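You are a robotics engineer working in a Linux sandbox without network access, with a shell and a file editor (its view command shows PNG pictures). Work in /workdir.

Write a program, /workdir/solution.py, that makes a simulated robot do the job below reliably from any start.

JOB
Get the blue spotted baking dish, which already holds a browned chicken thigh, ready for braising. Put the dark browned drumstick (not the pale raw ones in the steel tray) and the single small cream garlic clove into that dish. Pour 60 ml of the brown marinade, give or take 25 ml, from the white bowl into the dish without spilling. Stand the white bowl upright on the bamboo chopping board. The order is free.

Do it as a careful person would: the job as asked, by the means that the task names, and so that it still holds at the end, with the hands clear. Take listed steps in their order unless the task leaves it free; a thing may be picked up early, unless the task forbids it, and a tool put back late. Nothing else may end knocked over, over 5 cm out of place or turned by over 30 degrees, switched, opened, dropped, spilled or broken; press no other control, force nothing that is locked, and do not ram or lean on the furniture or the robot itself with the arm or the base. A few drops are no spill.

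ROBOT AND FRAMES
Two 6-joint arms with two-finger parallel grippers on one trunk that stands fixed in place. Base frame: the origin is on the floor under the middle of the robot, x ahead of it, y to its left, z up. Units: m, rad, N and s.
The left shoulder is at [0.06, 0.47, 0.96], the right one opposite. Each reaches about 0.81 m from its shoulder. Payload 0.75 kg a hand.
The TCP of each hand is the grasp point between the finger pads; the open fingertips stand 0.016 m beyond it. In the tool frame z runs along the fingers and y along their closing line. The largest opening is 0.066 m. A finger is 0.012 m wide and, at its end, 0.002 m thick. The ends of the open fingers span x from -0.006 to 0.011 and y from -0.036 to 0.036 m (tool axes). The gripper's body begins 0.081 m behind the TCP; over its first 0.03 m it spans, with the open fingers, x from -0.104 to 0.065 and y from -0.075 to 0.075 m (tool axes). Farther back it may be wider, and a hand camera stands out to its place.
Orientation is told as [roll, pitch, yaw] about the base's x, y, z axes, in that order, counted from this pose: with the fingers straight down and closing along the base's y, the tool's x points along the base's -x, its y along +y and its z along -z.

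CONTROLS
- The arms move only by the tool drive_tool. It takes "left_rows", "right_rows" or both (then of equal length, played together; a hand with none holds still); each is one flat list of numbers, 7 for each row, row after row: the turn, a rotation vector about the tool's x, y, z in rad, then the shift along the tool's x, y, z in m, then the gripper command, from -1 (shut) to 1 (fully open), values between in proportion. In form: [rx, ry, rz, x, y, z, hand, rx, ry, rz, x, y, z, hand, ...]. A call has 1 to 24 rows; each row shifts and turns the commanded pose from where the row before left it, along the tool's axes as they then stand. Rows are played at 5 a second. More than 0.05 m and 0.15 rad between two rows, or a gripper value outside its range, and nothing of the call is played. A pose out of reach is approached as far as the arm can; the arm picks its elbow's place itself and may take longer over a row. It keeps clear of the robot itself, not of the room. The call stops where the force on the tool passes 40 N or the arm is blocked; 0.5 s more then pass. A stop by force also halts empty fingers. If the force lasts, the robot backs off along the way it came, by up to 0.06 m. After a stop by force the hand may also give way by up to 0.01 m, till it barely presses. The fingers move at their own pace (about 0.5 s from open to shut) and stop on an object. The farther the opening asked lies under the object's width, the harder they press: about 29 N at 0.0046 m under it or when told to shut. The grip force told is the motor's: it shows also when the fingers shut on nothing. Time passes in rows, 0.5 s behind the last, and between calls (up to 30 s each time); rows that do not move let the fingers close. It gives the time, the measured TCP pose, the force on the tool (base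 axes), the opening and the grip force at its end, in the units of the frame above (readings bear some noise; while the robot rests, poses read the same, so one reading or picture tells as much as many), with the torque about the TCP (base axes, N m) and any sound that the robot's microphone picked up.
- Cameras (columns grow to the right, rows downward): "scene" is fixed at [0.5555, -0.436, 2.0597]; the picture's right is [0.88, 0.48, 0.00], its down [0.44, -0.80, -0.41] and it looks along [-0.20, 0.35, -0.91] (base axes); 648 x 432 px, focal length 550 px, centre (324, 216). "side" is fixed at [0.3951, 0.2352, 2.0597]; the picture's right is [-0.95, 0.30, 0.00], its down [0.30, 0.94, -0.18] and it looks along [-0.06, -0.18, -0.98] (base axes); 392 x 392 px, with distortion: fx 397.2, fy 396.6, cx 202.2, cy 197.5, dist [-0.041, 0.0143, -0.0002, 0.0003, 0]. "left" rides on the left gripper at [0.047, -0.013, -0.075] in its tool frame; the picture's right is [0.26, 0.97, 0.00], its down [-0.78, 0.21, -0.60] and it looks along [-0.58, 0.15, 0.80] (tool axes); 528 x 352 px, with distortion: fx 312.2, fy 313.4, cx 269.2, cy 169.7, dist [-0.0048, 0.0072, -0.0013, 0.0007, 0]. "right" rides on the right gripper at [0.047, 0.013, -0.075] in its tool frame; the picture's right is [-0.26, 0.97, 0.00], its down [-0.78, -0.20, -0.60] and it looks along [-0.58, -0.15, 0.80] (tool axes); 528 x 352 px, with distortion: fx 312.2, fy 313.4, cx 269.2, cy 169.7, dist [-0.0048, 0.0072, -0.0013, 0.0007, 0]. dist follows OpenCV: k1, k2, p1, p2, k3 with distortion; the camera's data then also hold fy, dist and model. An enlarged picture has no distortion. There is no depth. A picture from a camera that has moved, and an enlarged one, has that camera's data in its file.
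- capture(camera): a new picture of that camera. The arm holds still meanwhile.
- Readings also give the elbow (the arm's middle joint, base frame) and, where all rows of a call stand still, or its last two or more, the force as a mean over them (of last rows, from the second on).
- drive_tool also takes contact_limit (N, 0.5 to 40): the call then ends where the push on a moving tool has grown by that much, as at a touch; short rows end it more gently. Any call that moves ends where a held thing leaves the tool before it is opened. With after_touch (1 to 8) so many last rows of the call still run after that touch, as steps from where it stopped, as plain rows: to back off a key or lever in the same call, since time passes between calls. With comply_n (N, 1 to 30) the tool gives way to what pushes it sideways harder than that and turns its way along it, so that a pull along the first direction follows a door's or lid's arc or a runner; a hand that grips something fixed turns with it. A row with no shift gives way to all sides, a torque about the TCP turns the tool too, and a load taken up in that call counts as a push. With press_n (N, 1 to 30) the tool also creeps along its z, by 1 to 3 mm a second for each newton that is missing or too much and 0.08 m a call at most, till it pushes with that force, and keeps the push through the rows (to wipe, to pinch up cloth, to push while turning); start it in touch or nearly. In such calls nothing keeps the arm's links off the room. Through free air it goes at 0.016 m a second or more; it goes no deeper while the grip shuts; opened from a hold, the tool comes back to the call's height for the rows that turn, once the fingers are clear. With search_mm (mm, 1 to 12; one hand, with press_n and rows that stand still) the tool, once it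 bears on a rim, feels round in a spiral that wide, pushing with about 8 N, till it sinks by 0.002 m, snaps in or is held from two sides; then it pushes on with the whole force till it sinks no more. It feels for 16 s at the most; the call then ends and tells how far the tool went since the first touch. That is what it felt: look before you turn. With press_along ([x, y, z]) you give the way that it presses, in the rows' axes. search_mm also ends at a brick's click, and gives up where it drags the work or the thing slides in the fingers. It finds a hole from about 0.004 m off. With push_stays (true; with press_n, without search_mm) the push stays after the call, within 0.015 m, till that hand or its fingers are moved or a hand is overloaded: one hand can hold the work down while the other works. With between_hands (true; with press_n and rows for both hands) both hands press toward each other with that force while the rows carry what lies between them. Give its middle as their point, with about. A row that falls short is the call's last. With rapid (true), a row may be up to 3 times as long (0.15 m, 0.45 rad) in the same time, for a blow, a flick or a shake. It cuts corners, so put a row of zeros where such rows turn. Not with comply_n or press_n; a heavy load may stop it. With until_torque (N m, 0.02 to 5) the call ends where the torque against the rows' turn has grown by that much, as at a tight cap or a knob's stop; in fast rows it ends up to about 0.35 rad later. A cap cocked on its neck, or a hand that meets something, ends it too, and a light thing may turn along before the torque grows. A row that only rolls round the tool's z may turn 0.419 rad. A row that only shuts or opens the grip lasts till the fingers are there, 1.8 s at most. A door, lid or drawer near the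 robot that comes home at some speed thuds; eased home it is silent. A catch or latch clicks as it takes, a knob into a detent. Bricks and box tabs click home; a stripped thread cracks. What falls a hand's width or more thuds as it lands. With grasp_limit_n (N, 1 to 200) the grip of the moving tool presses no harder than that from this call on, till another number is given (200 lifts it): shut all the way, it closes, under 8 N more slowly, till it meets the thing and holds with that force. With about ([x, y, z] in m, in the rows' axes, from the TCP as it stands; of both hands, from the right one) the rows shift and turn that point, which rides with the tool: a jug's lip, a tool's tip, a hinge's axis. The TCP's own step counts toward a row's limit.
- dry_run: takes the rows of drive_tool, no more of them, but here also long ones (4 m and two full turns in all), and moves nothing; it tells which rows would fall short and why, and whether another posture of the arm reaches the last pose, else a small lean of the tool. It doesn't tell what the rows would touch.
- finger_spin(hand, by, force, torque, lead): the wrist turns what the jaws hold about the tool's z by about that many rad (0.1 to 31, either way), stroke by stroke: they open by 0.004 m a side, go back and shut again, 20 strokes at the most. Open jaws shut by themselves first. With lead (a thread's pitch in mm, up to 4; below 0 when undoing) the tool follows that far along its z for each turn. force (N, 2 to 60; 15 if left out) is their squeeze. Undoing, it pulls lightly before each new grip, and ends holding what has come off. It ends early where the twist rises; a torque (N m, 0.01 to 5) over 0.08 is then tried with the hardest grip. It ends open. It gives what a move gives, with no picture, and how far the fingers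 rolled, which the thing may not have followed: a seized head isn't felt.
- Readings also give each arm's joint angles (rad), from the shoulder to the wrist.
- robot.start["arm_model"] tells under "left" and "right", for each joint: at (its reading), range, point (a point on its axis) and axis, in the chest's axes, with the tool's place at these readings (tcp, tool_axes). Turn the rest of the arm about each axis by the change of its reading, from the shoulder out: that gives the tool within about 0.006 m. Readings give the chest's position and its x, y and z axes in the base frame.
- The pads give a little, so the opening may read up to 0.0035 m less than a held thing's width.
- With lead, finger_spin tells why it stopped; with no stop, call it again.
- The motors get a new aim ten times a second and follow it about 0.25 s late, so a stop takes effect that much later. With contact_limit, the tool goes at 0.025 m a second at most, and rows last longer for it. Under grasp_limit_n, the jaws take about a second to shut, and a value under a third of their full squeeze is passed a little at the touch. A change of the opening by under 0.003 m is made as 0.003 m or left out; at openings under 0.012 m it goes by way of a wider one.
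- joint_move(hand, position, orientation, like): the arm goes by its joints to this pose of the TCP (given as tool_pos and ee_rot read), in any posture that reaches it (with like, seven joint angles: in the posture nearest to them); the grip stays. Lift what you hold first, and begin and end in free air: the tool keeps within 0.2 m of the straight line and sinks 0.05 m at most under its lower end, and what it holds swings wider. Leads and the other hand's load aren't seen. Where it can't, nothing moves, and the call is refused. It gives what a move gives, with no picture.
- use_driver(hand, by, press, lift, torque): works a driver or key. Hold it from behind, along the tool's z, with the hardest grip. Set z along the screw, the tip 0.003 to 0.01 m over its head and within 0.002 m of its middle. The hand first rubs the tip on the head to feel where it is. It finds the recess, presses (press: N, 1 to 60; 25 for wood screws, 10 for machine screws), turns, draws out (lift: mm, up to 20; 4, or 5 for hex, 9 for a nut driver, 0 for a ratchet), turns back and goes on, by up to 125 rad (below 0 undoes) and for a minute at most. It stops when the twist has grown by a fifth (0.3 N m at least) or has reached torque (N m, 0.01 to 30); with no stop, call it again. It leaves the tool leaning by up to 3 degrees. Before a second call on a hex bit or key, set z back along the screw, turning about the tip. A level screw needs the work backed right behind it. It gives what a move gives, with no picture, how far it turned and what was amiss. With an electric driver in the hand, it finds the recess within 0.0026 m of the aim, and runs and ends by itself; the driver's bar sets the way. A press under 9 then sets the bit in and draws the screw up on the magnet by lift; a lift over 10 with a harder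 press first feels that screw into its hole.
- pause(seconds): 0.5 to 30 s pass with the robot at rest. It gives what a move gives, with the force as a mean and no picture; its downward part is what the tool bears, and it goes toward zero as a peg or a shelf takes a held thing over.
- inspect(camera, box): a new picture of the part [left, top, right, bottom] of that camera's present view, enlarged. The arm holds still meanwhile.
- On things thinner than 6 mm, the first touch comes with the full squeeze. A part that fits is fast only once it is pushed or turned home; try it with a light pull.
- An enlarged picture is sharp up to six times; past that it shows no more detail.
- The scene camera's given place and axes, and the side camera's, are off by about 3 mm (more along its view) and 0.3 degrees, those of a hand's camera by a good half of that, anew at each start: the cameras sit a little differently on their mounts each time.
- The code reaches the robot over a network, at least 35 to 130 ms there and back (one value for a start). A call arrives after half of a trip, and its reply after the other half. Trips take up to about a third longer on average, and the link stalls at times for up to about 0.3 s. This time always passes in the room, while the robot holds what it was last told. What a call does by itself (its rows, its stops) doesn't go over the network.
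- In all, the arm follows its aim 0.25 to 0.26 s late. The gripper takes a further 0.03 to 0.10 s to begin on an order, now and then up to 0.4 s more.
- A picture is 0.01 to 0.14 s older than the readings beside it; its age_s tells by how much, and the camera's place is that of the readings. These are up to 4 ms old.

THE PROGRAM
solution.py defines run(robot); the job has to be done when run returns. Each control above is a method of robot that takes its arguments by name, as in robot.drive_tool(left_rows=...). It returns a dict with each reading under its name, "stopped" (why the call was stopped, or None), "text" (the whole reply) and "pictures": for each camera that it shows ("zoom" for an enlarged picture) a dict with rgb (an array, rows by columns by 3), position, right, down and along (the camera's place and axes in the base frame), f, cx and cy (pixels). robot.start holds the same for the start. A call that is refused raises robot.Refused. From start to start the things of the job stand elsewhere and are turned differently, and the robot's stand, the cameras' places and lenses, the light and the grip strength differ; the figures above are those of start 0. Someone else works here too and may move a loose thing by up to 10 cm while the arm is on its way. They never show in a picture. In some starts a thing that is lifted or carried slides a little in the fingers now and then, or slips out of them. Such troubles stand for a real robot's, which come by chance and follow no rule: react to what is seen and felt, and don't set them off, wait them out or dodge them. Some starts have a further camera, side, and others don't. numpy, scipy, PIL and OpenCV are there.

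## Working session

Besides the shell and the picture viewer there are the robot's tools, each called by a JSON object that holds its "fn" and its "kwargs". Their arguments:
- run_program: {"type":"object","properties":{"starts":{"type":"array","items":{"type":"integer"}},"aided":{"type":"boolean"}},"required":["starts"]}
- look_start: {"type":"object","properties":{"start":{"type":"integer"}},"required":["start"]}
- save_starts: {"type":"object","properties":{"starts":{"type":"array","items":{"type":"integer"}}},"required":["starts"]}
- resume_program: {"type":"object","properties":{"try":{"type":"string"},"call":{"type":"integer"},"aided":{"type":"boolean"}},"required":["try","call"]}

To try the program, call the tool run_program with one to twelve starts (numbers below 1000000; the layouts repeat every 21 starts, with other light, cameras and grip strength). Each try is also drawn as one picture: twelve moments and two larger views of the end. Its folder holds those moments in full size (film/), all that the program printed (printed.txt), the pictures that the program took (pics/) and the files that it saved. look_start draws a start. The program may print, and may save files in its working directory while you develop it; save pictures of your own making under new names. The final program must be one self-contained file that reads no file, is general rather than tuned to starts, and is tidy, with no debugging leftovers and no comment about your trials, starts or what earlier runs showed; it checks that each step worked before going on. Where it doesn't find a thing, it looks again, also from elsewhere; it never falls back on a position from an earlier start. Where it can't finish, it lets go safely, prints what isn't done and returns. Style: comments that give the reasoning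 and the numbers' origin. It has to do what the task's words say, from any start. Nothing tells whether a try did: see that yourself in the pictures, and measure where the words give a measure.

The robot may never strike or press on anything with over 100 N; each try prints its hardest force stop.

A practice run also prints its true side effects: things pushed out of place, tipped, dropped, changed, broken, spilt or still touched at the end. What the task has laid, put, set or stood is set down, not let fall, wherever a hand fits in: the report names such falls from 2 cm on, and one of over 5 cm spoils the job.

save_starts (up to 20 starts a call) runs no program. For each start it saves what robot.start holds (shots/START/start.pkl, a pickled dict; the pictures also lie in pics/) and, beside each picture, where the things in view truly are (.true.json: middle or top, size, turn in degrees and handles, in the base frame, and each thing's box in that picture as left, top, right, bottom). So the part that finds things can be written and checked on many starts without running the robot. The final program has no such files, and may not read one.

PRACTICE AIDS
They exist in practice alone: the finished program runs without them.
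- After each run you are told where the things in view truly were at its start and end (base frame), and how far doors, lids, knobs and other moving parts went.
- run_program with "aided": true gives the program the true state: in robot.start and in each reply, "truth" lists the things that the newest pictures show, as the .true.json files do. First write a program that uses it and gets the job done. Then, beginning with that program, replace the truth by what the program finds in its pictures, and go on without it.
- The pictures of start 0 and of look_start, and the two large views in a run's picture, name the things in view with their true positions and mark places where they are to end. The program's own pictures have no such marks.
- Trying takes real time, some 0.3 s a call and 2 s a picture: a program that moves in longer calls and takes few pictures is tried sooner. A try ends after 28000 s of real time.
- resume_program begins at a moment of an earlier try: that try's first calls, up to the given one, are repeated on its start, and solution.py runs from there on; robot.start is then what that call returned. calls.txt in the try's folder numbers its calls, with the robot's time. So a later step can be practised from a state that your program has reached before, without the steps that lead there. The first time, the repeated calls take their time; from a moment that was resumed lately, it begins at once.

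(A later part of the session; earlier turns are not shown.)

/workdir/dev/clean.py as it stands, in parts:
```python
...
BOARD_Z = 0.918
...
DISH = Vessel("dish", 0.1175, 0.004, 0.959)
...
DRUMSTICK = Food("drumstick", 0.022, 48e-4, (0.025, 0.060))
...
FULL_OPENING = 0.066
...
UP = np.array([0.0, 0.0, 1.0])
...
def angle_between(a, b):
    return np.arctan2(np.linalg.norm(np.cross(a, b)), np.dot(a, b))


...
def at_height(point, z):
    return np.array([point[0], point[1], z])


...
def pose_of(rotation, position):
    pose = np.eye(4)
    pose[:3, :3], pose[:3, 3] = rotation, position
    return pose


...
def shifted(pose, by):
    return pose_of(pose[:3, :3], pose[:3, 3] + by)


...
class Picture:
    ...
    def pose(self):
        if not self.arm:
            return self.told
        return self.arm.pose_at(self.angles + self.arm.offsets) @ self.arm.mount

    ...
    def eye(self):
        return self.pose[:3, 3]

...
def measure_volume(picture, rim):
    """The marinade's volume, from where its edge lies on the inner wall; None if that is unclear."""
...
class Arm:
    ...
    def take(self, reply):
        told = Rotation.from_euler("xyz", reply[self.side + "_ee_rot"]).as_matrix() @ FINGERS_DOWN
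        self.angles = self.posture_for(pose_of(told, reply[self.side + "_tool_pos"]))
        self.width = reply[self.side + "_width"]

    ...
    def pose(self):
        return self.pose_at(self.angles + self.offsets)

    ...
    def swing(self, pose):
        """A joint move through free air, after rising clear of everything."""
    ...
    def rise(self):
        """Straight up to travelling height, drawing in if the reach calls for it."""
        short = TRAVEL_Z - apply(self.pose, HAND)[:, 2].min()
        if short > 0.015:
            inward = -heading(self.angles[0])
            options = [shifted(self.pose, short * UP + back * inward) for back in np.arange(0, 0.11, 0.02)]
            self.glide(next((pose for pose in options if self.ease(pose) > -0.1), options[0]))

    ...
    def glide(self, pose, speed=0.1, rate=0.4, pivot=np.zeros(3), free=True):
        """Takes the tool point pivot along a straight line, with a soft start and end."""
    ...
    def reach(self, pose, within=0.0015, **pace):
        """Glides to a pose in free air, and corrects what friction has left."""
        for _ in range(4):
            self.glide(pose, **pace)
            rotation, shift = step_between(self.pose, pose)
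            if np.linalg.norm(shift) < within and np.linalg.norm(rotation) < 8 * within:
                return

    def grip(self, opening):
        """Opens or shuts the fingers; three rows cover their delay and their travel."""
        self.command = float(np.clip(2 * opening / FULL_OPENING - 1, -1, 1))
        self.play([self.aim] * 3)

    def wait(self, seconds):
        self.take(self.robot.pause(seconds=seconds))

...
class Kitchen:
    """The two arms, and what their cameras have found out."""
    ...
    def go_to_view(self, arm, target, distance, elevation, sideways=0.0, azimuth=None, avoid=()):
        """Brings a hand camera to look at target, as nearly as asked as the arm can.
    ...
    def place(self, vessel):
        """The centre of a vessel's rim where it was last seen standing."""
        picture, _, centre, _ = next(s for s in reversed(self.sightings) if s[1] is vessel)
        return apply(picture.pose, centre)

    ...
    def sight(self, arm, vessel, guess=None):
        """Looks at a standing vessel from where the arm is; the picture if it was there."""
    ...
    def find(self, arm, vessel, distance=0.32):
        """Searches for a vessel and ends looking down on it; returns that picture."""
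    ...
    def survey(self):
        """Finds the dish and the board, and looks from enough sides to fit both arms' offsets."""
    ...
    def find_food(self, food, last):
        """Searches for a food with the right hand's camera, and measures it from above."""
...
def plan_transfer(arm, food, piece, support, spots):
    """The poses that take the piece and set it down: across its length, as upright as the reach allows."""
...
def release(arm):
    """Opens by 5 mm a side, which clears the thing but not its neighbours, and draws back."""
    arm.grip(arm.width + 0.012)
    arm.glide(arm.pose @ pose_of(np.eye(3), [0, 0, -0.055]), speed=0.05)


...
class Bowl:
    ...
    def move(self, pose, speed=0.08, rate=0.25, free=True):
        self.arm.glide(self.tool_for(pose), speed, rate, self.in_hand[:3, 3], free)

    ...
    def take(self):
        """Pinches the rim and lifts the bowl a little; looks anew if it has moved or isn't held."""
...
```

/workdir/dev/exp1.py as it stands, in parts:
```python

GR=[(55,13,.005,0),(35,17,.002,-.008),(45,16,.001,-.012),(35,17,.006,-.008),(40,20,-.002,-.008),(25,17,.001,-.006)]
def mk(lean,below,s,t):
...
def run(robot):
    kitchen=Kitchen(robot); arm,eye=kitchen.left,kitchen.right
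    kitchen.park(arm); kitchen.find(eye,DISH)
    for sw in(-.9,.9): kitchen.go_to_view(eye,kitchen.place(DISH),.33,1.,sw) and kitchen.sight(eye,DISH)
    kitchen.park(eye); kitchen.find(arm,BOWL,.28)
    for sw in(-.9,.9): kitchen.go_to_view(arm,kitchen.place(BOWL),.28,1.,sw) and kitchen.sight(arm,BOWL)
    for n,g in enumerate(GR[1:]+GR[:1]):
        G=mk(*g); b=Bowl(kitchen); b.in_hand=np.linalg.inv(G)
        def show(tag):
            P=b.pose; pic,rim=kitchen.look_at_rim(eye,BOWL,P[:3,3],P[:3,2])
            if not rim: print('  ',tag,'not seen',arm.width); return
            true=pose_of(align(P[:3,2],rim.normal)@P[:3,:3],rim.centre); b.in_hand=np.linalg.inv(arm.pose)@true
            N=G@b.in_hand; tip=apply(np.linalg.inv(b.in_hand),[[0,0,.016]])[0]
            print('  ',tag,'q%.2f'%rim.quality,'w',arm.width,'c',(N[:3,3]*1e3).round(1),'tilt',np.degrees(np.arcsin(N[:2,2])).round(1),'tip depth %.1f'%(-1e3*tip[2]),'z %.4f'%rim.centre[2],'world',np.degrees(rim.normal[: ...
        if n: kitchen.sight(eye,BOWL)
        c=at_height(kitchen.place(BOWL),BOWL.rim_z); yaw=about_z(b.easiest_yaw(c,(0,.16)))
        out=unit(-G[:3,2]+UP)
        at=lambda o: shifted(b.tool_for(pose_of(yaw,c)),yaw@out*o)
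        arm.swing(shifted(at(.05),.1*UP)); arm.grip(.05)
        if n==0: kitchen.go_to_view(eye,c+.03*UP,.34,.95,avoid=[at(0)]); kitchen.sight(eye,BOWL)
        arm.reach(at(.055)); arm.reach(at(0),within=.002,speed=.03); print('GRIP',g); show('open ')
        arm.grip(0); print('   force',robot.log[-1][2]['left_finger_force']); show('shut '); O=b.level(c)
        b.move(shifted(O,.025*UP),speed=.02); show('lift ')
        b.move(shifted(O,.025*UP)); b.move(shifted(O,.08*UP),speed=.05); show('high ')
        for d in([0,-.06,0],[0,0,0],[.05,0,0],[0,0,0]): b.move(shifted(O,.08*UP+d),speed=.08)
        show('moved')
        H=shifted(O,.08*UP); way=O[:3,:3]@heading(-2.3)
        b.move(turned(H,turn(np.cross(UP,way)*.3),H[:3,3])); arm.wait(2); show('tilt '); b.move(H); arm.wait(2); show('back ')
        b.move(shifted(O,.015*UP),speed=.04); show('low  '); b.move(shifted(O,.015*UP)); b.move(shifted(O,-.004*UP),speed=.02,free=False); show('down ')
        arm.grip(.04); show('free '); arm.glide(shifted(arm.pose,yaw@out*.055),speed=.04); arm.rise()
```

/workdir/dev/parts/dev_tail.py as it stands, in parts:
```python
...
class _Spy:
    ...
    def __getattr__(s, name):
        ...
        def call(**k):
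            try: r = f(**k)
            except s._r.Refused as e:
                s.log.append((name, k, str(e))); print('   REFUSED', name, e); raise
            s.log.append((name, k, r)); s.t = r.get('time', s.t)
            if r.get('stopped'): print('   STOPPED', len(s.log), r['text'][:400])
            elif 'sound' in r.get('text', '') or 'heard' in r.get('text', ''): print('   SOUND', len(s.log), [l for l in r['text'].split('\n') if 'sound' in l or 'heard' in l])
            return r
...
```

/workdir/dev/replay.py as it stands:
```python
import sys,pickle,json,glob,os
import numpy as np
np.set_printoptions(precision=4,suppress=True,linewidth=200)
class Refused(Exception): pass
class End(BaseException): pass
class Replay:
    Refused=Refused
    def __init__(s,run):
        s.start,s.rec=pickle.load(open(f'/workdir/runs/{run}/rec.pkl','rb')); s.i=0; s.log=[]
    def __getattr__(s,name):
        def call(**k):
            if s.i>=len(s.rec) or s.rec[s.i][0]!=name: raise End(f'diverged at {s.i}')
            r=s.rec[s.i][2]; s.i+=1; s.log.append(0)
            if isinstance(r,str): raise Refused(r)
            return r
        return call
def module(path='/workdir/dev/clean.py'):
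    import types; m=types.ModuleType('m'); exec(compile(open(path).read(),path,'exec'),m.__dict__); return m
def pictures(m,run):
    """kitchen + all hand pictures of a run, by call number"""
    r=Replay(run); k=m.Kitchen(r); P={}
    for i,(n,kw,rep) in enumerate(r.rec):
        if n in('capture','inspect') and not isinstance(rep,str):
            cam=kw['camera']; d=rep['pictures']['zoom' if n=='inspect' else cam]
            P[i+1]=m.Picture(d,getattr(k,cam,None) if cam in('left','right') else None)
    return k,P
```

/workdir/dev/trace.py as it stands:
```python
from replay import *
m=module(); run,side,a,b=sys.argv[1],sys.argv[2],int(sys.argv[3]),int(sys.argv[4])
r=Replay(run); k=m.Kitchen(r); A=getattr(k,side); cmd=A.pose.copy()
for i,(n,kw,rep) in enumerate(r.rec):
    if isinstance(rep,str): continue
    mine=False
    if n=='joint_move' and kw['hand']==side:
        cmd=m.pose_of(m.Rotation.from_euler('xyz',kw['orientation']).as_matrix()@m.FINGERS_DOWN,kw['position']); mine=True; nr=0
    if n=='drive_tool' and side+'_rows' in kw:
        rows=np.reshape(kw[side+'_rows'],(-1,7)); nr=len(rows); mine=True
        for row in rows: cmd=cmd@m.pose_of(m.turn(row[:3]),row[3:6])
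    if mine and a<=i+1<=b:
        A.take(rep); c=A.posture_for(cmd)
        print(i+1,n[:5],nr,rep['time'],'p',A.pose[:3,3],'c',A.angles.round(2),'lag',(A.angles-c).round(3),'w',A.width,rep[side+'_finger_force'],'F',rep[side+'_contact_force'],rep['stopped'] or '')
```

View /workdir/runs/011_start8/film.png

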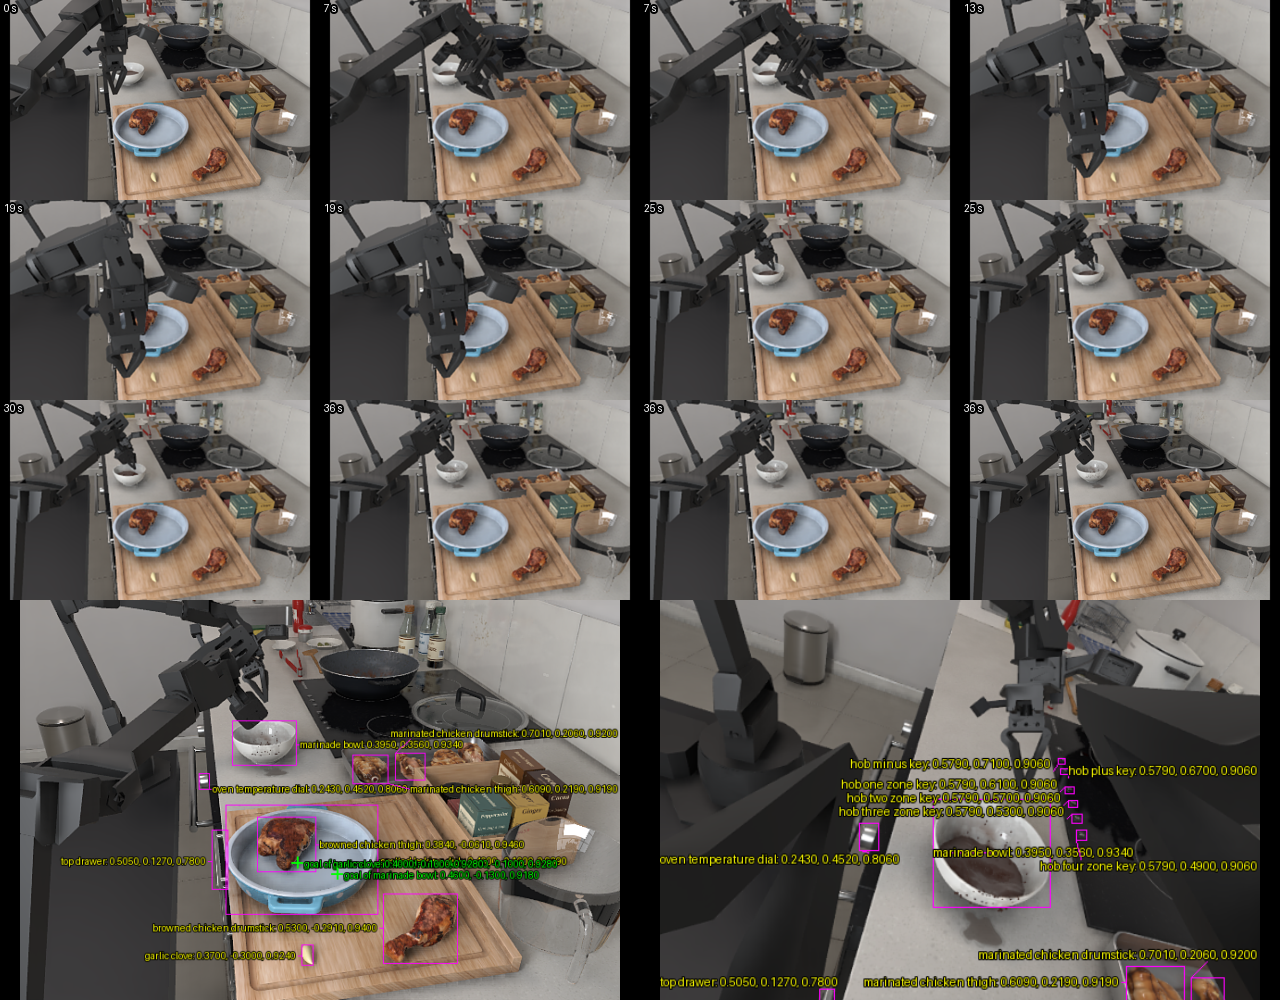

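```bash
cd /workdir/dev; python3 trace.py 011_start0 left 26 56 | cut -c1-200 | sed 's/c \[.*\] lag/lag/' ; python3 - <<'E'
s=open('exp1.py').read()
s=s.replace("GR=[(55,13,.005,0),(35,17,.002,-.008),(45,16,.001,-.012),(35,17,.006,-.008),(40,20,-.002,-.008),(25,17,.001,-.006)]",
"GR=[(0,15,.001,0),(35,15,.004,-.008),(35,9,-.001,-.006),(45,8,.001,-.008),(55,8,0,-.009),(20,12,-.002,-.004),(35,19,.012,-.010)]")
s=s.replace("GR[1:]+GR[:1]","GR")
i=s.index("        b.move(shifted(O,.025*UP),speed=.02); show('lift ')")
s=s[:i]+'''        try:
            b.move(shifted(O,.025*UP),speed=.02); show('lift '); b.move(shifted(O,.018*UP)); show('level')
            for F in (200,20,16,13,10,8):
                arm.take(robot.drive_tool(left_rows=[0,0,0,0,0,0,-1]*3,grasp_limit_n=F))
                for d in([0,-.03,.01],[0,0,0]): b.move(shifted(O,.02*UP+d),speed=.08)
                show('F %3d %4.1f'%(F,robot.log[-1][2]['left_finger_force']))
                if angle_between((G@b.in_hand)[:3,2],UP)>.35 or b.pose[2,3]<.976: break
                b.move(shifted(O,.02*UP))
            b.move(shifted(O,-.004*UP),speed=.02,free=False)
        except Trouble as e: print(e)
        arm.take(robot.drive_tool(left_rows=[0,0,0,0,0,0,arm.command],grasp_limit_n=200))
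        arm.grip(.04); arm.glide(shifted(arm.pose,yaw@out*.06),speed=.04); arm.rise()
'''
s=s.replace("c',(N[:3,3]*1e3).round(1),","c',(N[:3,3]*1e3).round(0),").replace(""",'world',np.degrees(rim.normal[:2]).round(1),'V',round(measure_volume(pic,rim) or 0))""",")").replace("'q%.2f'%rim.quality,","")
open('exp2.py','w').write(s)
E
sed -i "s/print('   STOPPED', len(s.log), r\['text'\]\[:400\])/print('   STOPPED', len(s.log), r['stopped'], r.get('left_contact_force'), r.get('right_contact_force'))/" parts/dev_tail.py; cat clean.py exp2.py parts/dev_tail.py > ../solution.py; python3 -m py_compile ../solution.py
```

```text
27 drive 7 33.6 p [0.4309 0.4092 0.9736] lag [0.004 0.039 0.003 0.007 0.006 0.017] w 0.0102 28.3 F [16.6, 2.0, -5.2] 
29 drive 2 34.8 p [0.4297 0.4097 0.9754] lag [-0.002  0.004  0.017  0.019 -0.001  0.011] w 0.0102 29.2 F [-13.2, -2.4, -8.2] 
30 drive 7 36.7 p [0.4315 0.409  1.0346] lag [-0.002  0.04   0.016  0.01   0.003  0.016] w 0.0102 28.5 F [3.3, -1.3, -15.7] 
32 drive 4 38.2 p [0.4317 0.3491 1.0314] lag [-0.004  0.004  0.022  0.014  0.004  0.009] w 0.0102 28.7 F [-13.7, 4.4, -8.1] 
33 drive 4 39.8 p [0.4349 0.4112 1.0334] lag [0.001 0.007 0.022 0.01  0.    0.021] w 0.0102 28.9 F [-8.4, -1.0, -10.3] 
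34 drive 4 41.2 p [0.4829 0.4128 1.0338] lag [ 0.003  0.003  0.028  0.005 -0.001  0.021] w 0.0102 29.2 F [-15.6, -0.4, -10.2] 
35 drive 4 42.6 p [0.4331 0.4099 1.0333] lag [-0.004  0.038  0.006  0.01  -0.003  0.009] w 0.0102 28.9 F [16.3, -0.5, -4.2] 
37 drive 6 44.5 p [0.4348 0.4097 1.0509] lag [-0.002  0.035  0.004  0.015  0.008  0.007] w 0.0102 29.2 F [15.0, 1.6, -1.1] 
40 drive 7 49.1 p [0.4339 0.4105 1.037 ] lag [-0.002  0.002  0.025  0.015 -0.005  0.019] w 0.0102 28.7 F [-12.7, -3.5, -9.7] 
43 drive 9 54.2 p [0.4354 0.4116 0.9694] lag [ 0.003  0.004 -0.001  0.015  0.011  0.01 ] w 0.0102 29.3 F [0.8, 0.7, 3.9] 
45 drive 2 55.4 p [0.4329 0.4112 0.9676] lag [0.002 0.038 0.003 0.016 0.006 0.016] w 0.0102 28.5 F [16.5, 3.1, -6.4] 
46 drive 5 57.0 p [0.4336 0.4089 0.9549] lag [ 0.004 -0.004  0.001  0.012  0.01   0.006] w 0.0102 28.9 F [-0.6, 3.4, 8.8] 
48 drive 3 59.3 p [0.4334 0.4085 0.9549] lag [ 0.003 -0.004  0.     0.014  0.011  0.008] w 0.0403 0.0 F [-4.9, -1.9, -1.8] 
50 drive 7 61.3 p [0.4215 0.4187 1.0163] lag [-0.004  0.023  0.017  0.    -0.003 -0.002] w 0.0403 0.1 F [2.6, -0.9, -9.1] 
51 drive 5 62.9 p [0.4209 0.4206 1.1072] lag [ 0.001  0.022  0.019  0.001 -0.003  0.001] w 0.0403 0.1 F [1.1, 0.4, -8.6] 
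53 joint 0 64.0 p [0.4346 0.4152 1.1092] lag [-0.003 -0.001 -0.005  0.017  0.008 -0.015] w 0.0403 0.0 F [-0.3, 0.6, 7.4] 
54 drive 3 66.3 p [0.4349 0.4152 1.1088] lag [-0.003 -0.001 -0.003  0.014  0.005 -0.012] w 0.0502 0.0 F [1.7, 0.5, 2.8] 
55 drive 5 67.8 p [0.437  0.4182 1.0143] lag [ 0.001  0.003 -0.006  0.012  0.01  -0.005] w 0.0502 0.0 F [0.5, 1.1, 7.4] 
56 drive 2 68.8 p [0.4341 0.4175 1.0089] lag [ 0.     0.001 -0.003  0.009  0.005 -0.006] w 0.0502 0.1 F [0.7, 1.9, 4.6] 
```

{"fn": "run_program", "kwargs": {"starts": [0,8]}}

```text
start 0: the program ran to its end; ended at 320 s after 294 calls; force stops 0; side effects: none; picture: runs/012_start0/film.png
truly, at the start (base frame, m): browned chicken drumstick middle [0.58, -0.191, 0.94], turned -90.0 degrees; spotted baking dish middle [0.45, 0.0, 0.939], turned -105.0 degrees; garlic clove middle [0.42, -0.2, 0.924], turned -90.0 degrees; marinade bowl middle [0.407, 0.343, 0.934], turned 171.0 degrees; chopping board top [0.51, -0.03, 0.918], turned -90.0 degrees; kitchen scale tare button middle [0.384, -0.695, 0.919], slid to -0.0 (shut 0.0, open 0.002); browned chicken thigh middle [0.434, 0.039, 0.946], turned -90.0 degrees; mug middle [0.42, -0.83, 0.947], turned -60.0 degrees; kitchen scale middle [0.47, -0.64, 0.909], turned -90.0 degrees; rice cup middle [0.4, -0.46, 0.926], turned -90.0 degrees; bamboo chopping board middle [0.515, -0.032, 0.914], turned -92.0 degrees; mug middle [0.43, -0.96, 0.947], turned -150.0 degrees
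truly, at the end (base frame, m): browned chicken drumstick middle [0.58, -0.191, 0.94], turned -90.0 degrees; spotted baking dish middle [0.45, 0.0, 0.939], turned -105.0 degrees; garlic clove middle [0.42, -0.2, 0.924], turned -90.0 degrees; marinade bowl middle [0.396, 0.314, 0.934], turned -130.0 degrees; chopping board top [0.51, -0.03, 0.918], turned -90.0 degrees; marinated chicken thigh middle [0.659, 0.319, 0.919]; browned chicken thigh middle [0.434, 0.039, 0.946], turned -90.0 degrees; hob four zone key middle [0.629, 0.59, 0.906], slid to -0.0 (shut 0.0, open 0.002); oven temperature dial middle [0.293, 0.552, 0.806], turned to 0.0 degrees (shut 0.0, open 260.0); hob three zone key middle [0.629, 0.63, 0.906], slid to -0.0 (shut 0.0, open 0.002); marinated chicken drumstick middle [0.751, 0.306, 0.92]; top drawer middle [0.555, 0.227, 0.78], slid to 0.0 (shut 0.0, open 0.475); bamboo chopping board middle [0.515, -0.032, 0.914], turned -92.0 degrees; hob two zone key middle [0.629, 0.67, 0.906], slid to -0.0 (shut 0.0, open 0.002); steel tray middle [0.785, 0.312, 0.917], turned -90.0 degrees; hob one zone key middle [0.629, 0.71, 0.906], slid to -0.0 (shut 0.0, open 0.002)
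truly, parts that move: kitchen scale tare button slides from 0 (shut) to 2 (open) mm: -0 at the start, -0 to -0 on the way, -0 at the end; oven temperature dial turns from 0 (shut) to 260 (open) degrees: 0 at the start, 0 to 0 on the way, 0 at the end; hob four zone key slides from 0 (shut) to 2 (open) mm: -0 at the start, -0 to -0 on the way, -0 at the end; hob three zone key slides from 0 (shut) to 2 (open) mm: -0 at the start, -0 to -0 on the way, -0 at the end; top drawer slides from 0 (shut) to 475 (open) mm: 0 at the start, 0 to 0 on the way, 0 at the end; hob two zone key slides from 0 (shut) to 2 (open) mm: -0 at the start, -0 to -0 on the way, -0 at the end; hob one zone key slides from 0 (shut) to 2 (open) mm: -0 at the start, -0 to -0 on the way, -0 at the end; hob plus key slides from 0 (shut) to 2 (open) mm: -0 at the start, -0 to -0 on the way, -0 at the end

start 8: the program ran to its end; ended at 290 s after 279 calls; force stops 0; side effects: none; picture: runs/012_start8/film.png
truly, at the start (base frame, m): browned chicken drumstick middle [0.53, -0.291, 0.94], turned -90.0 degrees; spotted baking dish middle [0.4, -0.1, 0.939], turned -105.0 degrees; garlic clove middle [0.37, -0.3, 0.924], turned -90.0 degrees; marinade bowl middle [0.373, 0.33, 0.934], turned -51.0 degrees; chopping board top [0.46, -0.13, 0.918], turned -90.0 degrees; browned chicken thigh middle [0.384, -0.061, 0.946], turned -90.0 degrees; bamboo chopping board middle [0.465, -0.132, 0.914], turned -92.0 degrees; oven temperature dial middle [0.243, 0.452, 0.806], turned to 0.0 degrees (shut 0.0, open 260.0); hob four zone key middle [0.579, 0.49, 0.906], slid to -0.0 (shut 0.0, open 0.002); hob three zone key middle [0.579, 0.53, 0.906], slid to -0.0 (shut 0.0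, open 0.002); hob two zone key middle [0.579, 0.57, 0.906], slid to -0.0 (shut 0.0, open 0.002); hob one zone key middle [0.579, 0.61, 0.906], slid to -0.0 (shut 0.0, open 0.002); rice cup middle [0.35, -0.56, 0.926], turned -90.0 degrees; hob plus key middle [0.579, 0.67, 0.906], slid to -0.0 (shut 0.0, open 0.002); hob minus key middle [0.579, 0.71, 0.906], slid to -0.0 (shut 0.0, open 0.002)
truly, at the end (base frame, m): browned chicken drumstick middle [0.53, -0.291, 0.94], turned -90.0 degrees; spotted baking dish middle [0.4, -0.1, 0.939], turned -105.0 degrees; garlic clove middle [0.37, -0.3, 0.924], turned -90.0 degrees; marinade bowl middle [0.387, 0.337, 0.934], turned 17.0 degrees; chopping board top [0.46, -0.13, 0.918], turned -90.0 degrees; hob four zone key middle [0.579, 0.49, 0.906], slid to -0.0 (shut 0.0, open 0.002); hob three zone key middle [0.579, 0.53, 0.906], slid to -0.0 (shut 0.0, open 0.002); hob two zone key middle [0.579, 0.57, 0.906], slid to -0.0 (shut 0.0, open 0.002); hob one zone key middle [0.579, 0.61, 0.906], slid to -0.0 (shut 0.0, open 0.002); browned chicken thigh middle [0.384, -0.061, 0.946], turned -90.0 degrees; marinated chicken thigh middle [0.609, 0.219, 0.919]; oven temperature dial middle [0.243, 0.452, 0.806], turned to 0.0 degrees (shut 0.0, open 260.0); hob plus key middle [0.579, 0.67, 0.906], slid to -0.0 (shut 0.0, open 0.002); hob minus key middle [0.579, 0.71, 0.906], slid to -0.0 (shut 0.0, open 0.002); marinated chicken drumstick middle [0.701, 0.206, 0.92]; hob power key middle [0.579, 0.75, 0.906], slid to -0.0 (shut 0.0, open 0.002)
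truly, parts that move: oven temperature dial turns from 0 (shut) to 260 (open) degrees: 0 at the start, 0 to 0 on the way, 0 at the end; hob four zone key slides from 0 (shut) to 2 (open) mm: -0 at the start, -0 to -0 on the way, -0 at the end; hob three zone key slides from 0 (shut) to 2 (open) mm: -0 at the start, -0 to -0 on the way, -0 at the end; hob two zone key slides from 0 (shut) to 2 (open) mm: -0 at the start, -0 to -0 on the way, -0 at the end; hob one zone key slides from 0 (shut) to 2 (open) mm: -0 at the start, -0 to -0 on the way, -0 at the end; hob plus key slides from 0 (shut) to 2 (open) mm: -0 at the start, -0 to -0 on the way, -0 at the end; hob minus key slides from 0 (shut) to 2 (open) mm: -0 at the start, -0 to -0 on the way, -0 at the end; top drawer slides from 0 (shut) to 475 (open) mm: 0 at the start, 0 to 0 on the way, 0 at the end
```

```bash
cd /workdir; for s in 0 8; do grep -v "sight" runs/012_start$s/log.txt | grep -v "open \|force \|lift " | sed 's/tip depth/d/; s/  */ /g' | cut -c1-110; done
```

```text
 REFUSED joint_move it found no way there; nothing moved
GRIP (0, 15, 0.001, 0)
 shut w 0.0105 c [-3. -1. 1.] tilt [ 0.1 -0.1] d 32.4 z 0.9688
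 level w 0.0102 c [-4. -2. -2.] tilt [-0.7 -2.2] d 32.9 z 0.9846
 F 200 29.0 w 0.0102 c [-4. -1. -2.] tilt [-0.7 -2.3] d 32.5 z 0.9845
 F 20 18.1 w 0.0105 c [-3. -2. -3.] tilt [-0.9 -3.1] d 32.2 z 0.9874
 F 16 17.9 w 0.0105 c [-3. -2. -3.] tilt [-0.9 -3.3] d 32.3 z 0.9887
 F 13 13.2 w 0.0127 c [ 3. -3. -13.] tilt [ -1.6 -10.8] d 31.0 z 0.9788
 F 10 7.7 w 0.0161 c [ 2. -3. -29.] tilt [ -0.6 -20.5] d 26.7 z 0.9733
GRIP (35, 15, 0.004, -0.008)
 shut w 0.0102 c [11. 2. 3.] tilt [2.9 3.2] d 25.2 z 0.9702
 level w 0.0105 c [10. -1. -6.] tilt [-1.7 -3.8] d 25.6 z 0.9846
 F 200 29.2 w 0.0105 c [10. -1. -6.] tilt [-1.8 -3.9] d 25.6 z 0.9891
 F 20 17.2 w 0.0115 c [ 9. -2. -14.] tilt [ -3.3 -10.1] d 24.8 z 0.9798
 F 16 16.9 w 0.0115 c [ 8. -3. -13.] tilt [ -3.6 -10.1] d 25.9 z 0.9893
 F 13 13.8 w 0.0121 c [ 9. -2. -16.] tilt [ -3.7 -11.7] d 25.6 z 0.9862
 F 10 8.8 w 0.0158 c [ 15. -2. -31.] tilt [ -6.2 -22. ] d 22.3 z 0.9739
GRIP (35, 9, -0.001, -0.006)
 shut w 0.005 c [8. 4. 1.] tilt [3. 1.5] d 15.3 z 0.9696
 level w 0.0047 c [ 9. 3. -14.] tilt [ 1.6 -11. ] d 15.3 z 0.9798
 F 200 28.8 w 0.0047 c [ 9. 2. -13.] tilt [ 1.6 -11. ] d 16.6 z 0.9889
 F 20 20.1 w 0.005 c [ 7. 2. -18.] tilt [ 1.3 -14.2] d 15.5 z 0.9833
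 F 16 17.9 w 0.0053 c [ 7. 2. -17.] tilt [ 1.1 -14.6] d 16.8 z 0.9885
 F 13 14.1 w 0.0081 c [ 8. 4. -28.] tilt [ 0.8 -23.1] d 15.3 z 0.9781
GRIP (45, 8, 0.001, -0.008)
 shut w 0.0056 c [6. 5. 0.] tilt [1. 0.6] d 12.1 z 0.9688
 level w 0.004 c [ 11. 5. -15.] tilt [ 0.7 -12.3] d 12.2 z 0.9792
 F 200 29.0 w 0.004 c [ 11. 3. -14.] tilt [ 0.6 -12.4] d 13.1 z 0.9859
 F 20 19.5 w 0.0047 c [ 11. 4. -18.] tilt [ 0.4 -15.3] d 13.1 z 0.9849
 F 16 18.5 w 0.005 c [ 11. 4. -19.] tilt [ 0.3 -16.3] d 12.8 z 0.9874
 F 13 11.1 w 0.0077 c [ 17. 7. -34.] tilt [ -1.3 -27.4] d 11.0 z 0.9745
GRIP (55, 8, 0, -0.009)
 shut w 0.0062 c [7. 6. 2.] tilt [0.3 0.1] d 9.8 z 0.9684
 level w 0.0047 c [ 14. 4. -10.] tilt [-0.5 -9.9] d 10.4 z 0.9824
 F 200 29.1 w 0.0047 c [ 13. 3. -10.] tilt [ -0.6 -10. ] d 10.5 z 0.9845
 F 20 18.4 w 0.0068 c [ 15. 6. -25.] tilt [ -1.6 -21.7] d 9.0 z 0.9746
GRIP (20, 12, -0.002, -0.004)
 shut w 0.0102 c [2. 2. 1.] tilt [-0.1 0.5] d 24.0 z 0.9685
 level w 0.0105 c [ 2. -2. -10.] tilt [-0.6 -8.5] d 24.0 z 0.9833
 F 200 29.5 w 0.0105 c [ 2. -2. -9.] tilt [-0.7 -8.6] d 24.2 z 0.9862
 F 20 17.5 w 0.0118 c [ 3. -2. -16.] tilt [ -1.7 -13.6] d 23.4 z 0.9817
 F 16 17.5 w 0.0118 c [ 3. -2. -15.] tilt [ -1.8 -13.7] d 24.7 z 0.9879
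 F 13 12.7 w 0.0121 c [ 3. -2. -17.] tilt [ -1.8 -14.8] d 24.3 z 0.9878
 F 10 8.2 w 0.0161 c [ 8. -1. -34.] tilt [ -7.3 -26. ] d 20.7 z 0.9749
GRIP (35, 19, 0.012, -0.01)
 shut w 0.0112 c [11. 4. 2.] tilt [2.6 2. ] d 35.8 z 0.9699
 level w 0.0102 c [10. 1. -4.] tilt [ 0.7 -3.7] d 36.0 z 0.9823
 F 200 29.3 w 0.0102 c [10. 2. -5.] tilt [ 0.5 -3.9] d 35.8 z 0.9878
 F 20 19.9 w 0.0109 c [ 6. 0. -11.] tilt [-0.2 -9.5] d 35.6 z 0.9821
 F 16 17.4 w 0.0109 c [ 6. 1. -11.] tilt [-0.3 -9.5] d 35.9 z 0.9880
 F 13 13.4 w 0.0115 c [ 6. 1. -13.] tilt [ -0.3 -11.7] d 35.8 z 0.9848
 F 10 10.4 w 0.0143 c [ 7. 1. -25.] tilt [ -0.2 -21.6] d 33.8 z 0.9750
calls 294 time 320.2 cpu 5.122338448
GRIP (0, 15, 0.001, 0)
 shut w 0.0109 c [-0. -5. 2.] tilt [0.2 0.5] d 33.6 z 0.9678
 level w 0.0094 c [ 5. -8. -6.] tilt [ 2.7 -6.1] d 33.5 z 0.9837
 F 200 21.1 w 0.0094 c [ 5. -8. -6.] tilt [ 2.5 -6.2] d 33.4 z 0.9848
 F 20 20.9 w 0.0094 c [ 5. -8. -7.] tilt [ 2.8 -6.3] d 32.8 z 0.9921
 F 16 21.5 w 0.009 c [ 3. -8. -9.] tilt [ 1.8 -8.1] d 33.1 z 0.9870
 F 13 13.5 w 0.0097 c [ 2. -9. -11.] tilt [ 1.9 -9.8] d 33.6 z 0.9872
 F 10 9.5 w 0.0133 c [ 3. -7. -25.] tilt [ 0.5 -20.7] d 31.9 z 0.9732
GRIP (35, 15, 0.004, -0.008)
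 shut w 0.0109 c [16. -9. -1.] tilt [1.9 1. ] d 24.0 z 0.9687
 level w 0.0117 c [ 14. -10. -7.] tilt [ 2. -3.1] d 23.6 z 0.9819
 F 200 21.5 w 0.0117 c [ 13. -10. -8.] tilt [ 2.2 -3.4] d 23.4 z 0.9868
 F 20 21.2 w 0.0117 c [ 13. -11. -9.] tilt [ 2.2 -3.6] d 22.8 z 0.9875
 F 16 21.6 w 0.0117 c [ 13. -11. -9.] tilt [ 2.3 -3.9] d 22.7 z 0.9895
 F 13 13.3 w 0.0137 c [ 9. -13. -20.] tilt [ 1.5 -12.4] d 23.1 z 0.9751
GRIP (35, 9, -0.001, -0.006)
 shut w 0.009 c [11. -7. 1.] tilt [0.9 0.8] d 16.0 z 0.9682
 level w 0.0094 c [ 11. -9. -11.] tilt [ 0.1 -7.6] d 16.4 z 0.9818
 F 200 20.9 w 0.0094 c [ 11. -9. -11.] tilt [ 0.2 -7.9] d 16.4 z 0.9855
 F 20 21.0 w 0.0094 c [ 11. -9. -12.] tilt [-0.3 -8.3] d 15.9 z 0.9880
 F 16 21.1 w 0.0094 c [ 12. -9. -12.] tilt [-0.6 -8.1] d 15.4 z 0.9880
 F 13 12.0 w 0.0051 c [ 18. -7. -30.] tilt [ 0.8 -16. ] d 8.0 z 0.9730
GRIP (45, 8, 0.001, -0.008)
 shut w 0.007 c [ 2. -2. 3.] tilt [0.4 1.1] d 14.2 z 0.9686
 level w 0.0055 c [ 15. -6. -17.] tilt [ -1.4 -14. ] d 14.9 z 0.9731
 F 200 21.0 w 0.0062 c [ 16. -6. -31.] tilt [ -0.6 -21.8] d 11.6 z 0.9733
GRIP (55, 8, 0, -0.009)
 shut w 0.0051 c [ 5. -5. -1.] tilt [ 0.6 -0.1] d 7.8 z 0.9691
 level w 0.0047 c [ 13. -6. -21.] tilt [ 1.9 -15.4] d 8.3 z 0.9732
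 F 200 21.6 w 0.0062 c [ 14. -4. -35.] tilt [ 1.1 -25.1] d 8.2 z 0.9746
GRIP (20, 12, -0.002, -0.004)
 shut w 0.0117 c [ 4. -7. 1.] tilt [-0.2 0.3] d 24.2 z 0.9688
 level w 0.0113 c [ 8. -10. -8.] tilt [-0.2 -6.2] d 23.8 z 0.9808
 F 200 21.1 w 0.0113 c [ 8. -10. -8.] tilt [-0.1 -6.3] d 24.1 z 0.9874
 F 20 21.1 w 0.0113 c [ 8. -10. -8.] tilt [-0.1 -6.3] d 23.9 z 0.9894
 F 16 20.7 w 0.0113 c [ 8. -10. -8.] tilt [-0.1 -6.2] d 24.0 z 0.9902
 F 13 13.3 w 0.0133 c [ 4. -11. -17.] tilt [ 0.5 -13.1] d 23.8 z 0.9787
 F 10 8.8 w 0.0172 c [ 6. -10. -34.] tilt [ -0.3 -24.9] d 22.7 z 0.9754
GRIP (35, 19, 0.012, -0.01)
 shut w 0.0129 c [ 7. -6. 2.] tilt [ 2. -0.3] d 37.8 z 0.9701
 level w 0.0101 c [ 5. -9. -13.] tilt [ -0.8 -10.6] d 36.5 z 0.9803
 F 200 21.5 w 0.0101 c [ 5. -10. -13.] tilt [ -0.8 -10.7] d 36.5 z 0.9852
 F 20 21.4 w 0.0101 c [ 5. -10. -13.] tilt [ -0.7 -10.7] d 36.8 z 0.9901
 F 16 20.6 w 0.0101 c [ 5. -10. -14.] tilt [ -0.7 -10.8] d 36.4 z 0.9887
 F 13 13.3 w 0.0101 c [ 5. -10. -14.] tilt [ -0.8 -11. ] d 36.6 z 0.9885
 F 10 9.6 w 0.014 c [ 8. -12. -30.] tilt [ -3.8 -18.6] d 31.0 z 0.9737
calls 279 time 290.1 cpu 4.542297155
```

```bash
cd /workdir/dev; cat > exp3.py <<'E'

def run(robot):
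    kitchen=Kitchen(robot); arm=kitchen.right
    kitchen.survey(); pic=kitchen.find(arm,DISH); dish=kitchen.place(DISH)
    kitchen.go_to_view(kitchen.left,dish,.42,.9); kitchen.sight(kitchen.left,DISH); last=None
    def truth(tag):
        r=robot.capture(camera='right'); t=[t for t in r['truth'] if t['name']=='browned chicken drumstick']
        if not t: r=robot.capture(camera='scene'); t=[t for t in r['truth'] if t['name']=='browned chicken drumstick']
        if t: t=t[0]; print('  ',tag,'w',arm.width,'c',t['centre'],'yaw',t['yaw'],'tilt',t['tilt'],'z',t['foot_top_z'],'tcp',arm.pose[:3,3].round(3))
        else: print('  ',tag,'unseen',arm.width)
    for off,F in ((.012,200),(.006,200),(.018,200),(.006,12),(0,12),(0,200),(-.006,200)):
        piece=kitchen.find_food(DRUMSTICK,last); last=piece.grasp
        a=(piece.outline-piece.grasp)@piece.axis; axis=piece.axis*(1 if a.max()<-a.min() else -1)
        across=np.cross(UP,axis); al=(piece.outline-piece.grasp)@axis; ac=(piece.outline-piece.grasp)@across
        print('GRIP',off,F,piece.grasp,'ends %.3f %.3f'%(al.min(),al.max()),'widths',[int(1e3*np.ptp(ac[abs(al-x)<.005])) for x in np.arange(-.03,.041,.01)])
        piece=piece._replace(grasp=piece.grasp+axis*off)
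        try:
            take,_=plan_transfer(arm,DRUMSTICK,piece,BOARD_Z,[(0,at_height(piece.grasp,0))])
            close=shifted(take@pose_of(np.eye(3),[0,0,-.05]),0*UP); arm.swing(shifted(close,.11*UP)); arm.reach(close,within=.002); truth('open ')
            arm.glide(take,speed=.03,free=False)
            arm.take(robot.drive_tool(right_rows=[0,0,0,0,0,0,1],grasp_limit_n=F)); arm.grip(0); arm.wait(.6); truth('shut ')
            arm.glide(shifted(take,.06*UP),speed=.06); truth('lift ')
            arm.glide(shifted(take,[-.05,0,.06])); arm.glide(shifted(take,.06*UP)); truth('moved')
            arm.glide(shifted(take,.002*UP),speed=.04,free=False); release(arm)
        except Trouble as e: print(e)
        arm.rise(); arm.grip(FULL_OPENING)
E
cat clean.py exp3.py parts/dev_tail.py > ../solution.py; python3 -m py_compile ../solution.py
```

```text
(no output)
```

{"fn": "run_program", "kwargs": {"starts": [4,8], "aided": true}}

```text
start 4: the program ran to its end; ended at 178 s after 143 calls; force stops 0; side effects: none; picture: runs/013_start4/film.png
truly, at the start (base frame, m): browned chicken drumstick middle [0.58, -0.291, 0.94], turned -90.0 degrees; spotted baking dish middle [0.45, -0.1, 0.939], turned -105.0 degrees; garlic clove middle [0.42, -0.3, 0.924], turned -90.0 degrees; marinade bowl middle [0.492, 0.265, 0.934], turned 73.0 degrees; chopping board top [0.51, -0.13, 0.918], turned -90.0 degrees; browned chicken thigh middle [0.434, -0.061, 0.946], turned -90.0 degrees; oven temperature dial middle [0.293, 0.452, 0.806], turned to 0.0 degrees (shut 0.0, open 260.0); bamboo chopping board middle [0.515, -0.132, 0.914], turned -92.0 degrees; rice cup middle [0.4, -0.56, 0.926], turned -90.0 degrees; hob four zone key middle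 [0.629, 0.49, 0.906], slid to -0.0 (shut 0.0, open 0.002); hob three zone key middle [0.629, 0.53, 0.906], slid to -0.0 (shut 0.0, open 0.002); hob two zone key middle [0.629, 0.57, 0.906], slid to -0.0 (shut 0.0, open 0.002)
truly, at the end (base frame, m): browned chicken drumstick middle [0.627, -0.272, 0.94], turned -160.0 degrees; spotted baking dish middle [0.45, -0.1, 0.939], turned -105.0 degrees; garlic clove middle [0.42, -0.3, 0.924], turned -90.0 degrees; marinade bowl middle [0.492, 0.265, 0.934], turned 73.0 degrees; chopping board top [0.51, -0.13, 0.918], turned -90.0 degrees; glass measuring jug middle [0.78, -0.313, 0.961], turned 67.0 degrees; peppermint tea box middle [0.751, -0.124, 0.964], turned -92.0 degrees; bamboo chopping board middle [0.515, -0.132, 0.914], turned -92.0 degrees; ginger tea box middle [0.815, -0.126, 0.964], turned -92.0 degrees; hibiscus tea box middle [0.755, -0.067, 0.942], turned -92.0 degrees; browned chicken thigh middle [0.434, -0.061, 0.946], turned -90.0 degrees; cocoa box middle [0.877, -0.101, 0.967], turned -92.0 degrees; tin lid middle [0.762, -0.002, 0.966], turned -90.0 degrees; herb jar middle [0.822, -0.046, 0.957], turned -90.0 degrees; bamboo tea caddy middle [0.812, -0.037, 0.938], turned -92.0 degrees; black tea tin middle [0.762, -0.002, 0.937], turned -90.0 degrees
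truly, parts that move: oven temperature dial turns from 0 (shut) to 260 (open) degrees: 0 at the start, 0 to 0 on the way, 0 at the end; hob four zone key slides from 0 (shut) to 2 (open) mm: -0 at the start, -0 to -0 on the way, -0 at the end; hob three zone key slides from 0 (shut) to 2 (open) mm: -0 at the start, -0 to -0 on the way, -0 at the end; hob two zone key slides from 0 (shut) to 2 (open) mm: -0 at the start, -0 to -0 on the way, -0 at the end; hob one zone key slides from 0 (shut) to 2 (open) mm: -0 at the start, -0 to -0 on the way, -0 at the end

start 8: the program ran to its end; ended at 17 s after 22 calls; force stops 0; side effects: none; picture: runs/013_start8/film.png
truly, at the start (base frame, m): browned chicken drumstick middle [0.53, -0.291, 0.94], turned -90.0 degrees; spotted baking dish middle [0.4, -0.1, 0.939], turned -105.0 degrees; garlic clove middle [0.37, -0.3, 0.924], turned -90.0 degrees; marinade bowl middle [0.373, 0.33, 0.934], turned -51.0 degrees; chopping board top [0.46, -0.13, 0.918], turned -90.0 degrees; browned chicken thigh middle [0.384, -0.061, 0.946], turned -90.0 degrees; bamboo chopping board middle [0.465, -0.132, 0.914], turned -92.0 degrees; oven temperature dial middle [0.243, 0.452, 0.806], turned to 0.0 degrees (shut 0.0, open 260.0); hob four zone key middle [0.579, 0.49, 0.906], slid to -0.0 (shut 0.0, open 0.002); hob three zone key middle [0.579, 0.53, 0.906], slid to -0.0 (shut 0.0, open 0.002); hob two zone key middle [0.579, 0.57, 0.906], slid to -0.0 (shut 0.0, open 0.002); hob one zone key middle [0.579, 0.61, 0.906], slid to -0.0 (shut 0.0, open 0.002); rice cup middle [0.35, -0.56, 0.926], turned -90.0 degrees; hob plus key middle [0.579, 0.67, 0.906], slid to -0.0 (shut 0.0, open 0.002);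 hob minus key middle [0.579, 0.71, 0.906], slid to -0.0 (shut 0.0, open 0.002)
truly, at the end (base frame, m): browned chicken drumstick middle [0.53, -0.291, 0.94], turned -90.0 degrees; spotted baking dish middle [0.4, -0.1, 0.939], turned -105.0 degrees; garlic clove middle [0.37, -0.3, 0.924], turned -90.0 degrees; marinade bowl middle [0.373, 0.33, 0.934], turned -51.0 degrees; chopping board top [0.46, -0.13, 0.918], turned -90.0 degrees; bamboo chopping board middle [0.465, -0.132, 0.914], turned -92.0 degrees; glass measuring jug middle [0.73, -0.313, 0.961], turned 67.0 degrees; peppermint tea box middle [0.701, -0.124, 0.964], turned -92.0 degrees; browned chicken thigh middle [0.384, -0.061, 0.946], turned -90.0 degrees; ginger tea box middle [0.765, -0.126, 0.964], turned -92.0 degrees; hibiscus tea box middle [0.705, -0.067, 0.942], turned -92.0 degrees; rice cup middle [0.35, -0.56, 0.926], turned -90.0 degrees; tin lid middle [0.712, -0.002, 0.966], turned -90.0 degrees; herb jar middle [0.772, -0.046, 0.957], turned -90.0 degrees; cocoa box middle [0.827, -0.101, 0.967], turned -92.0 degrees; black tea tin middle [0.712, -0.002, 0.937], turned -90.0 degrees
truly, parts that move: oven temperature dial turns from 0 (shut) to 260 (open) degrees: 0 at the start, 0 to 0 on the way, 0 at the end; hob four zone key slides from 0 (shut) to 2 (open) mm: -0 at the start, -0 to -0 on the way, -0 at the end; hob three zone key slides from 0 (shut) to 2 (open) mm: -0 at the start, -0 to -0 on the way, -0 at the end; hob two zone key slides from 0 (shut) to 2 (open) mm: -0 at the start, -0 to -0 on the way, -0 at the end; hob one zone key slides from 0 (shut) to 2 (open) mm: -0 at the start, -0 to -0 on the way, -0 at the end; hob plus key slides from 0 (shut) to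 2 (open) mm: -0 at the start, -0 to -0 on the way, -0 at the end; hob minus key slides from 0 (shut) to 2 (open) mm: -0 at the start, -0 to -0 on the way, -0 at the end
CRASH
```

```bash
cd /workdir; grep -v "sight" runs/013_start4/log.txt | sed 's/  */ /g' | cut -c1-170; tail -14 runs/013_start8/log.txt | cut -c1-200
```

```text
GRIP 0.012 200 [ 0.5978 -0.2979 0.94 ] ends -0.082 0.054 widths [22, 31, 34, 38, 47, 49, 0, 44]
 open w 0.0659 c [0.58, -0.291, 0.94] yaw -90.0 tilt 0 z [0.918, 0.962] tcp [ 0.591 -0.303 0.984]
 shut w 0.0449 c [0.579, -0.284, 0.94] yaw -103.0 tilt 11 z [0.902, 0.977] tcp [ 0.61 -0.292 0.945]
 lift w 0.0449 c [0.576, -0.285, 0.99] yaw -103.0 tilt 11 z [0.953, 1.027] tcp [ 0.608 -0.293 0.994]
 moved w 0.0449 c [0.574, -0.283, 1.0] yaw -103.0 tilt 11 z [0.963, 1.037] tcp [ 0.607 -0.291 1.005]
GRIP 0.006 200 [ 0.6 -0.2973 0.94 ] ends -0.084 0.054 widths [25, 31, 35, 1, 48, 49, 48, 45]
 open w 0.0659 c [0.579, -0.287, 0.94] yaw -100.0 tilt 0 z [0.918, 0.962] tcp [ 0.587 -0.303 0.983]
 shut w 0.0419 c [0.587, -0.275, 0.94] yaw -116.0 tilt 15 z [0.898, 0.981] tcp [ 0.608 -0.294 0.945]
 lift w 0.0419 c [0.584, -0.277, 0.989] yaw -115.0 tilt 15 z [0.948, 1.031] tcp [ 0.605 -0.295 0.994]
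 moved w 0.0419 c [0.584, -0.276, 0.999] yaw -115.0 tilt 15 z [0.958, 1.041] tcp [ 0.605 -0.294 1.004]
GRIP 0.018 200 [ 0.6078 -0.2937 0.94 ] ends -0.083 0.055 widths [25, 32, 35, 42, 48, 50, 48, 44]
 open w 0.0658 c [0.588, -0.28, 0.94] yaw -115.0 tilt 0 z [0.918, 0.962] tcp [ 0.602 -0.294 0.982]
 shut w 0.0448 c [0.589, -0.276, 0.94] yaw -122.0 tilt 8 z [0.906, 0.973] tcp [ 0.627 -0.291 0.944]
 lift w 0.0448 c [0.585, -0.275, 0.991] yaw -122.0 tilt 8 z [0.959, 1.024] tcp [ 0.624 -0.291 0.994]
 moved w 0.0448 c [0.586, -0.275, 1.002] yaw -123.0 tilt 8 z [0.969, 1.034] tcp [ 0.625 -0.291 1.005]
GRIP 0.006 12 [ 0.6077 -0.2955 0.94 ] ends -0.083 0.055 widths [25, 31, 35, 41, 49, 50, 46, 44]
 open w 0.0657 c [0.588, -0.28, 0.94] yaw -124.0 tilt 0 z [0.918, 0.962] tcp [ 0.589 -0.294 0.982]
 shut w 0.0458 c [0.59, -0.274, 0.94] yaw -132.0 tilt 12 z [0.901, 0.978] tcp [ 0.615 -0.295 0.941]
 lift w 0.0455 c [0.593, -0.272, 0.972] yaw -133.0 tilt 41 z [0.905, 1.04] tcp [ 0.613 -0.295 0.994]
 moved w 0.0451 c [0.597, -0.272, 0.976] yaw -132.0 tilt 47 z [0.903, 1.049] tcp [ 0.614 -0.295 1. ]
GRIP 0 12 [ 0.6154 -0.2949 0.94 ] ends -0.083 0.054 widths [25, 30, 34, 42, 50, 50, 47, 46]
 open w 0.0657 c [0.597, -0.277, 0.94] yaw -136.0 tilt 0 z [0.918, 0.962] tcp [ 0.593 -0.29 0.981]
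 shut w 0.0482 c [0.598, -0.274, 0.94] yaw -135.0 tilt 1 z [0.917, 0.963] tcp [ 0.62 -0.294 0.943]
 STOPPED 118 stopped in row 5 (right hand): the held thing left the tool; the commanded pose is now the measured one [-0.2, 0.2, -1.2] [-0.8, 0.5, 0.4]
the right arm was stopped: stopped in row 5 (right hand): the held thing left the tool; the commanded pose is now the measured one
GRIP 0 200 [ 0.6283 -0.2929 0.94 ] ends -0.082 0.055 widths [24, 33, 36, 41, 51, 52, 49, 42]
 open w 0.0659 c [0.612, -0.272, 0.94] yaw -144.0 tilt 0 z [0.918, 0.962] tcp [ 0.601 -0.289 0.981]
 shut w 0.0364 c [0.63, -0.272, 0.946] yaw -154.0 tilt 10 z [0.911, 0.981] tcp [ 0.628 -0.295 0.935]
 lift w 0.0363 c [0.629, -0.269, 0.988] yaw -153.0 tilt 10 z [0.955, 1.022] tcp [ 0.628 -0.293 0.978]
 moved w 0.0363 c [0.628, -0.268, 1.006] yaw -153.0 tilt 10 z [0.971, 1.041] tcp [ 0.627 -0.291 0.995]
GRIP -0.006 200 [ 0.6397 -0.295 0.94 ] ends -0.082 0.055 widths [21, 29, 35, 40, 52, 51, 46, 41]
the drumstick is out of reach
calls 143 time 177.7 cpu 2.147958848
  File "solution.py", line 1461, in run
    try: _run(spy)
         ~~~~^^^^^
  File "solution.py", line 1422, in run
    print('GRIP',off,F,piece.grasp,'ends %.3f %.3f'%(al.min(),al.max()),'widths',[int(1e3*np.ptp(ac[abs(al-x)<.005])) for x in np.arange(-.03,.041,.01)])
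                                                                                          ~~~~~~^^^^^^^^^^^^^^^^^^^^
    return _methods._ptp(a, axis=axis, out=out, **kwargs)
           ~~~~~~~~~~~~~^^^^^^^^^^^^^^^^^^^^^^^^^^^^^^^^^
    umr_maximum(a, axis, None, out, keepdims),
    ~~~~~~~~~~~^^^^^^^^^^^^^^^^^^^^^^^^^^^^^^
ValueError: zero-size array to reduction operation maximum which has no identity
calls 22 time 17.1 cpu 1.317115738
```

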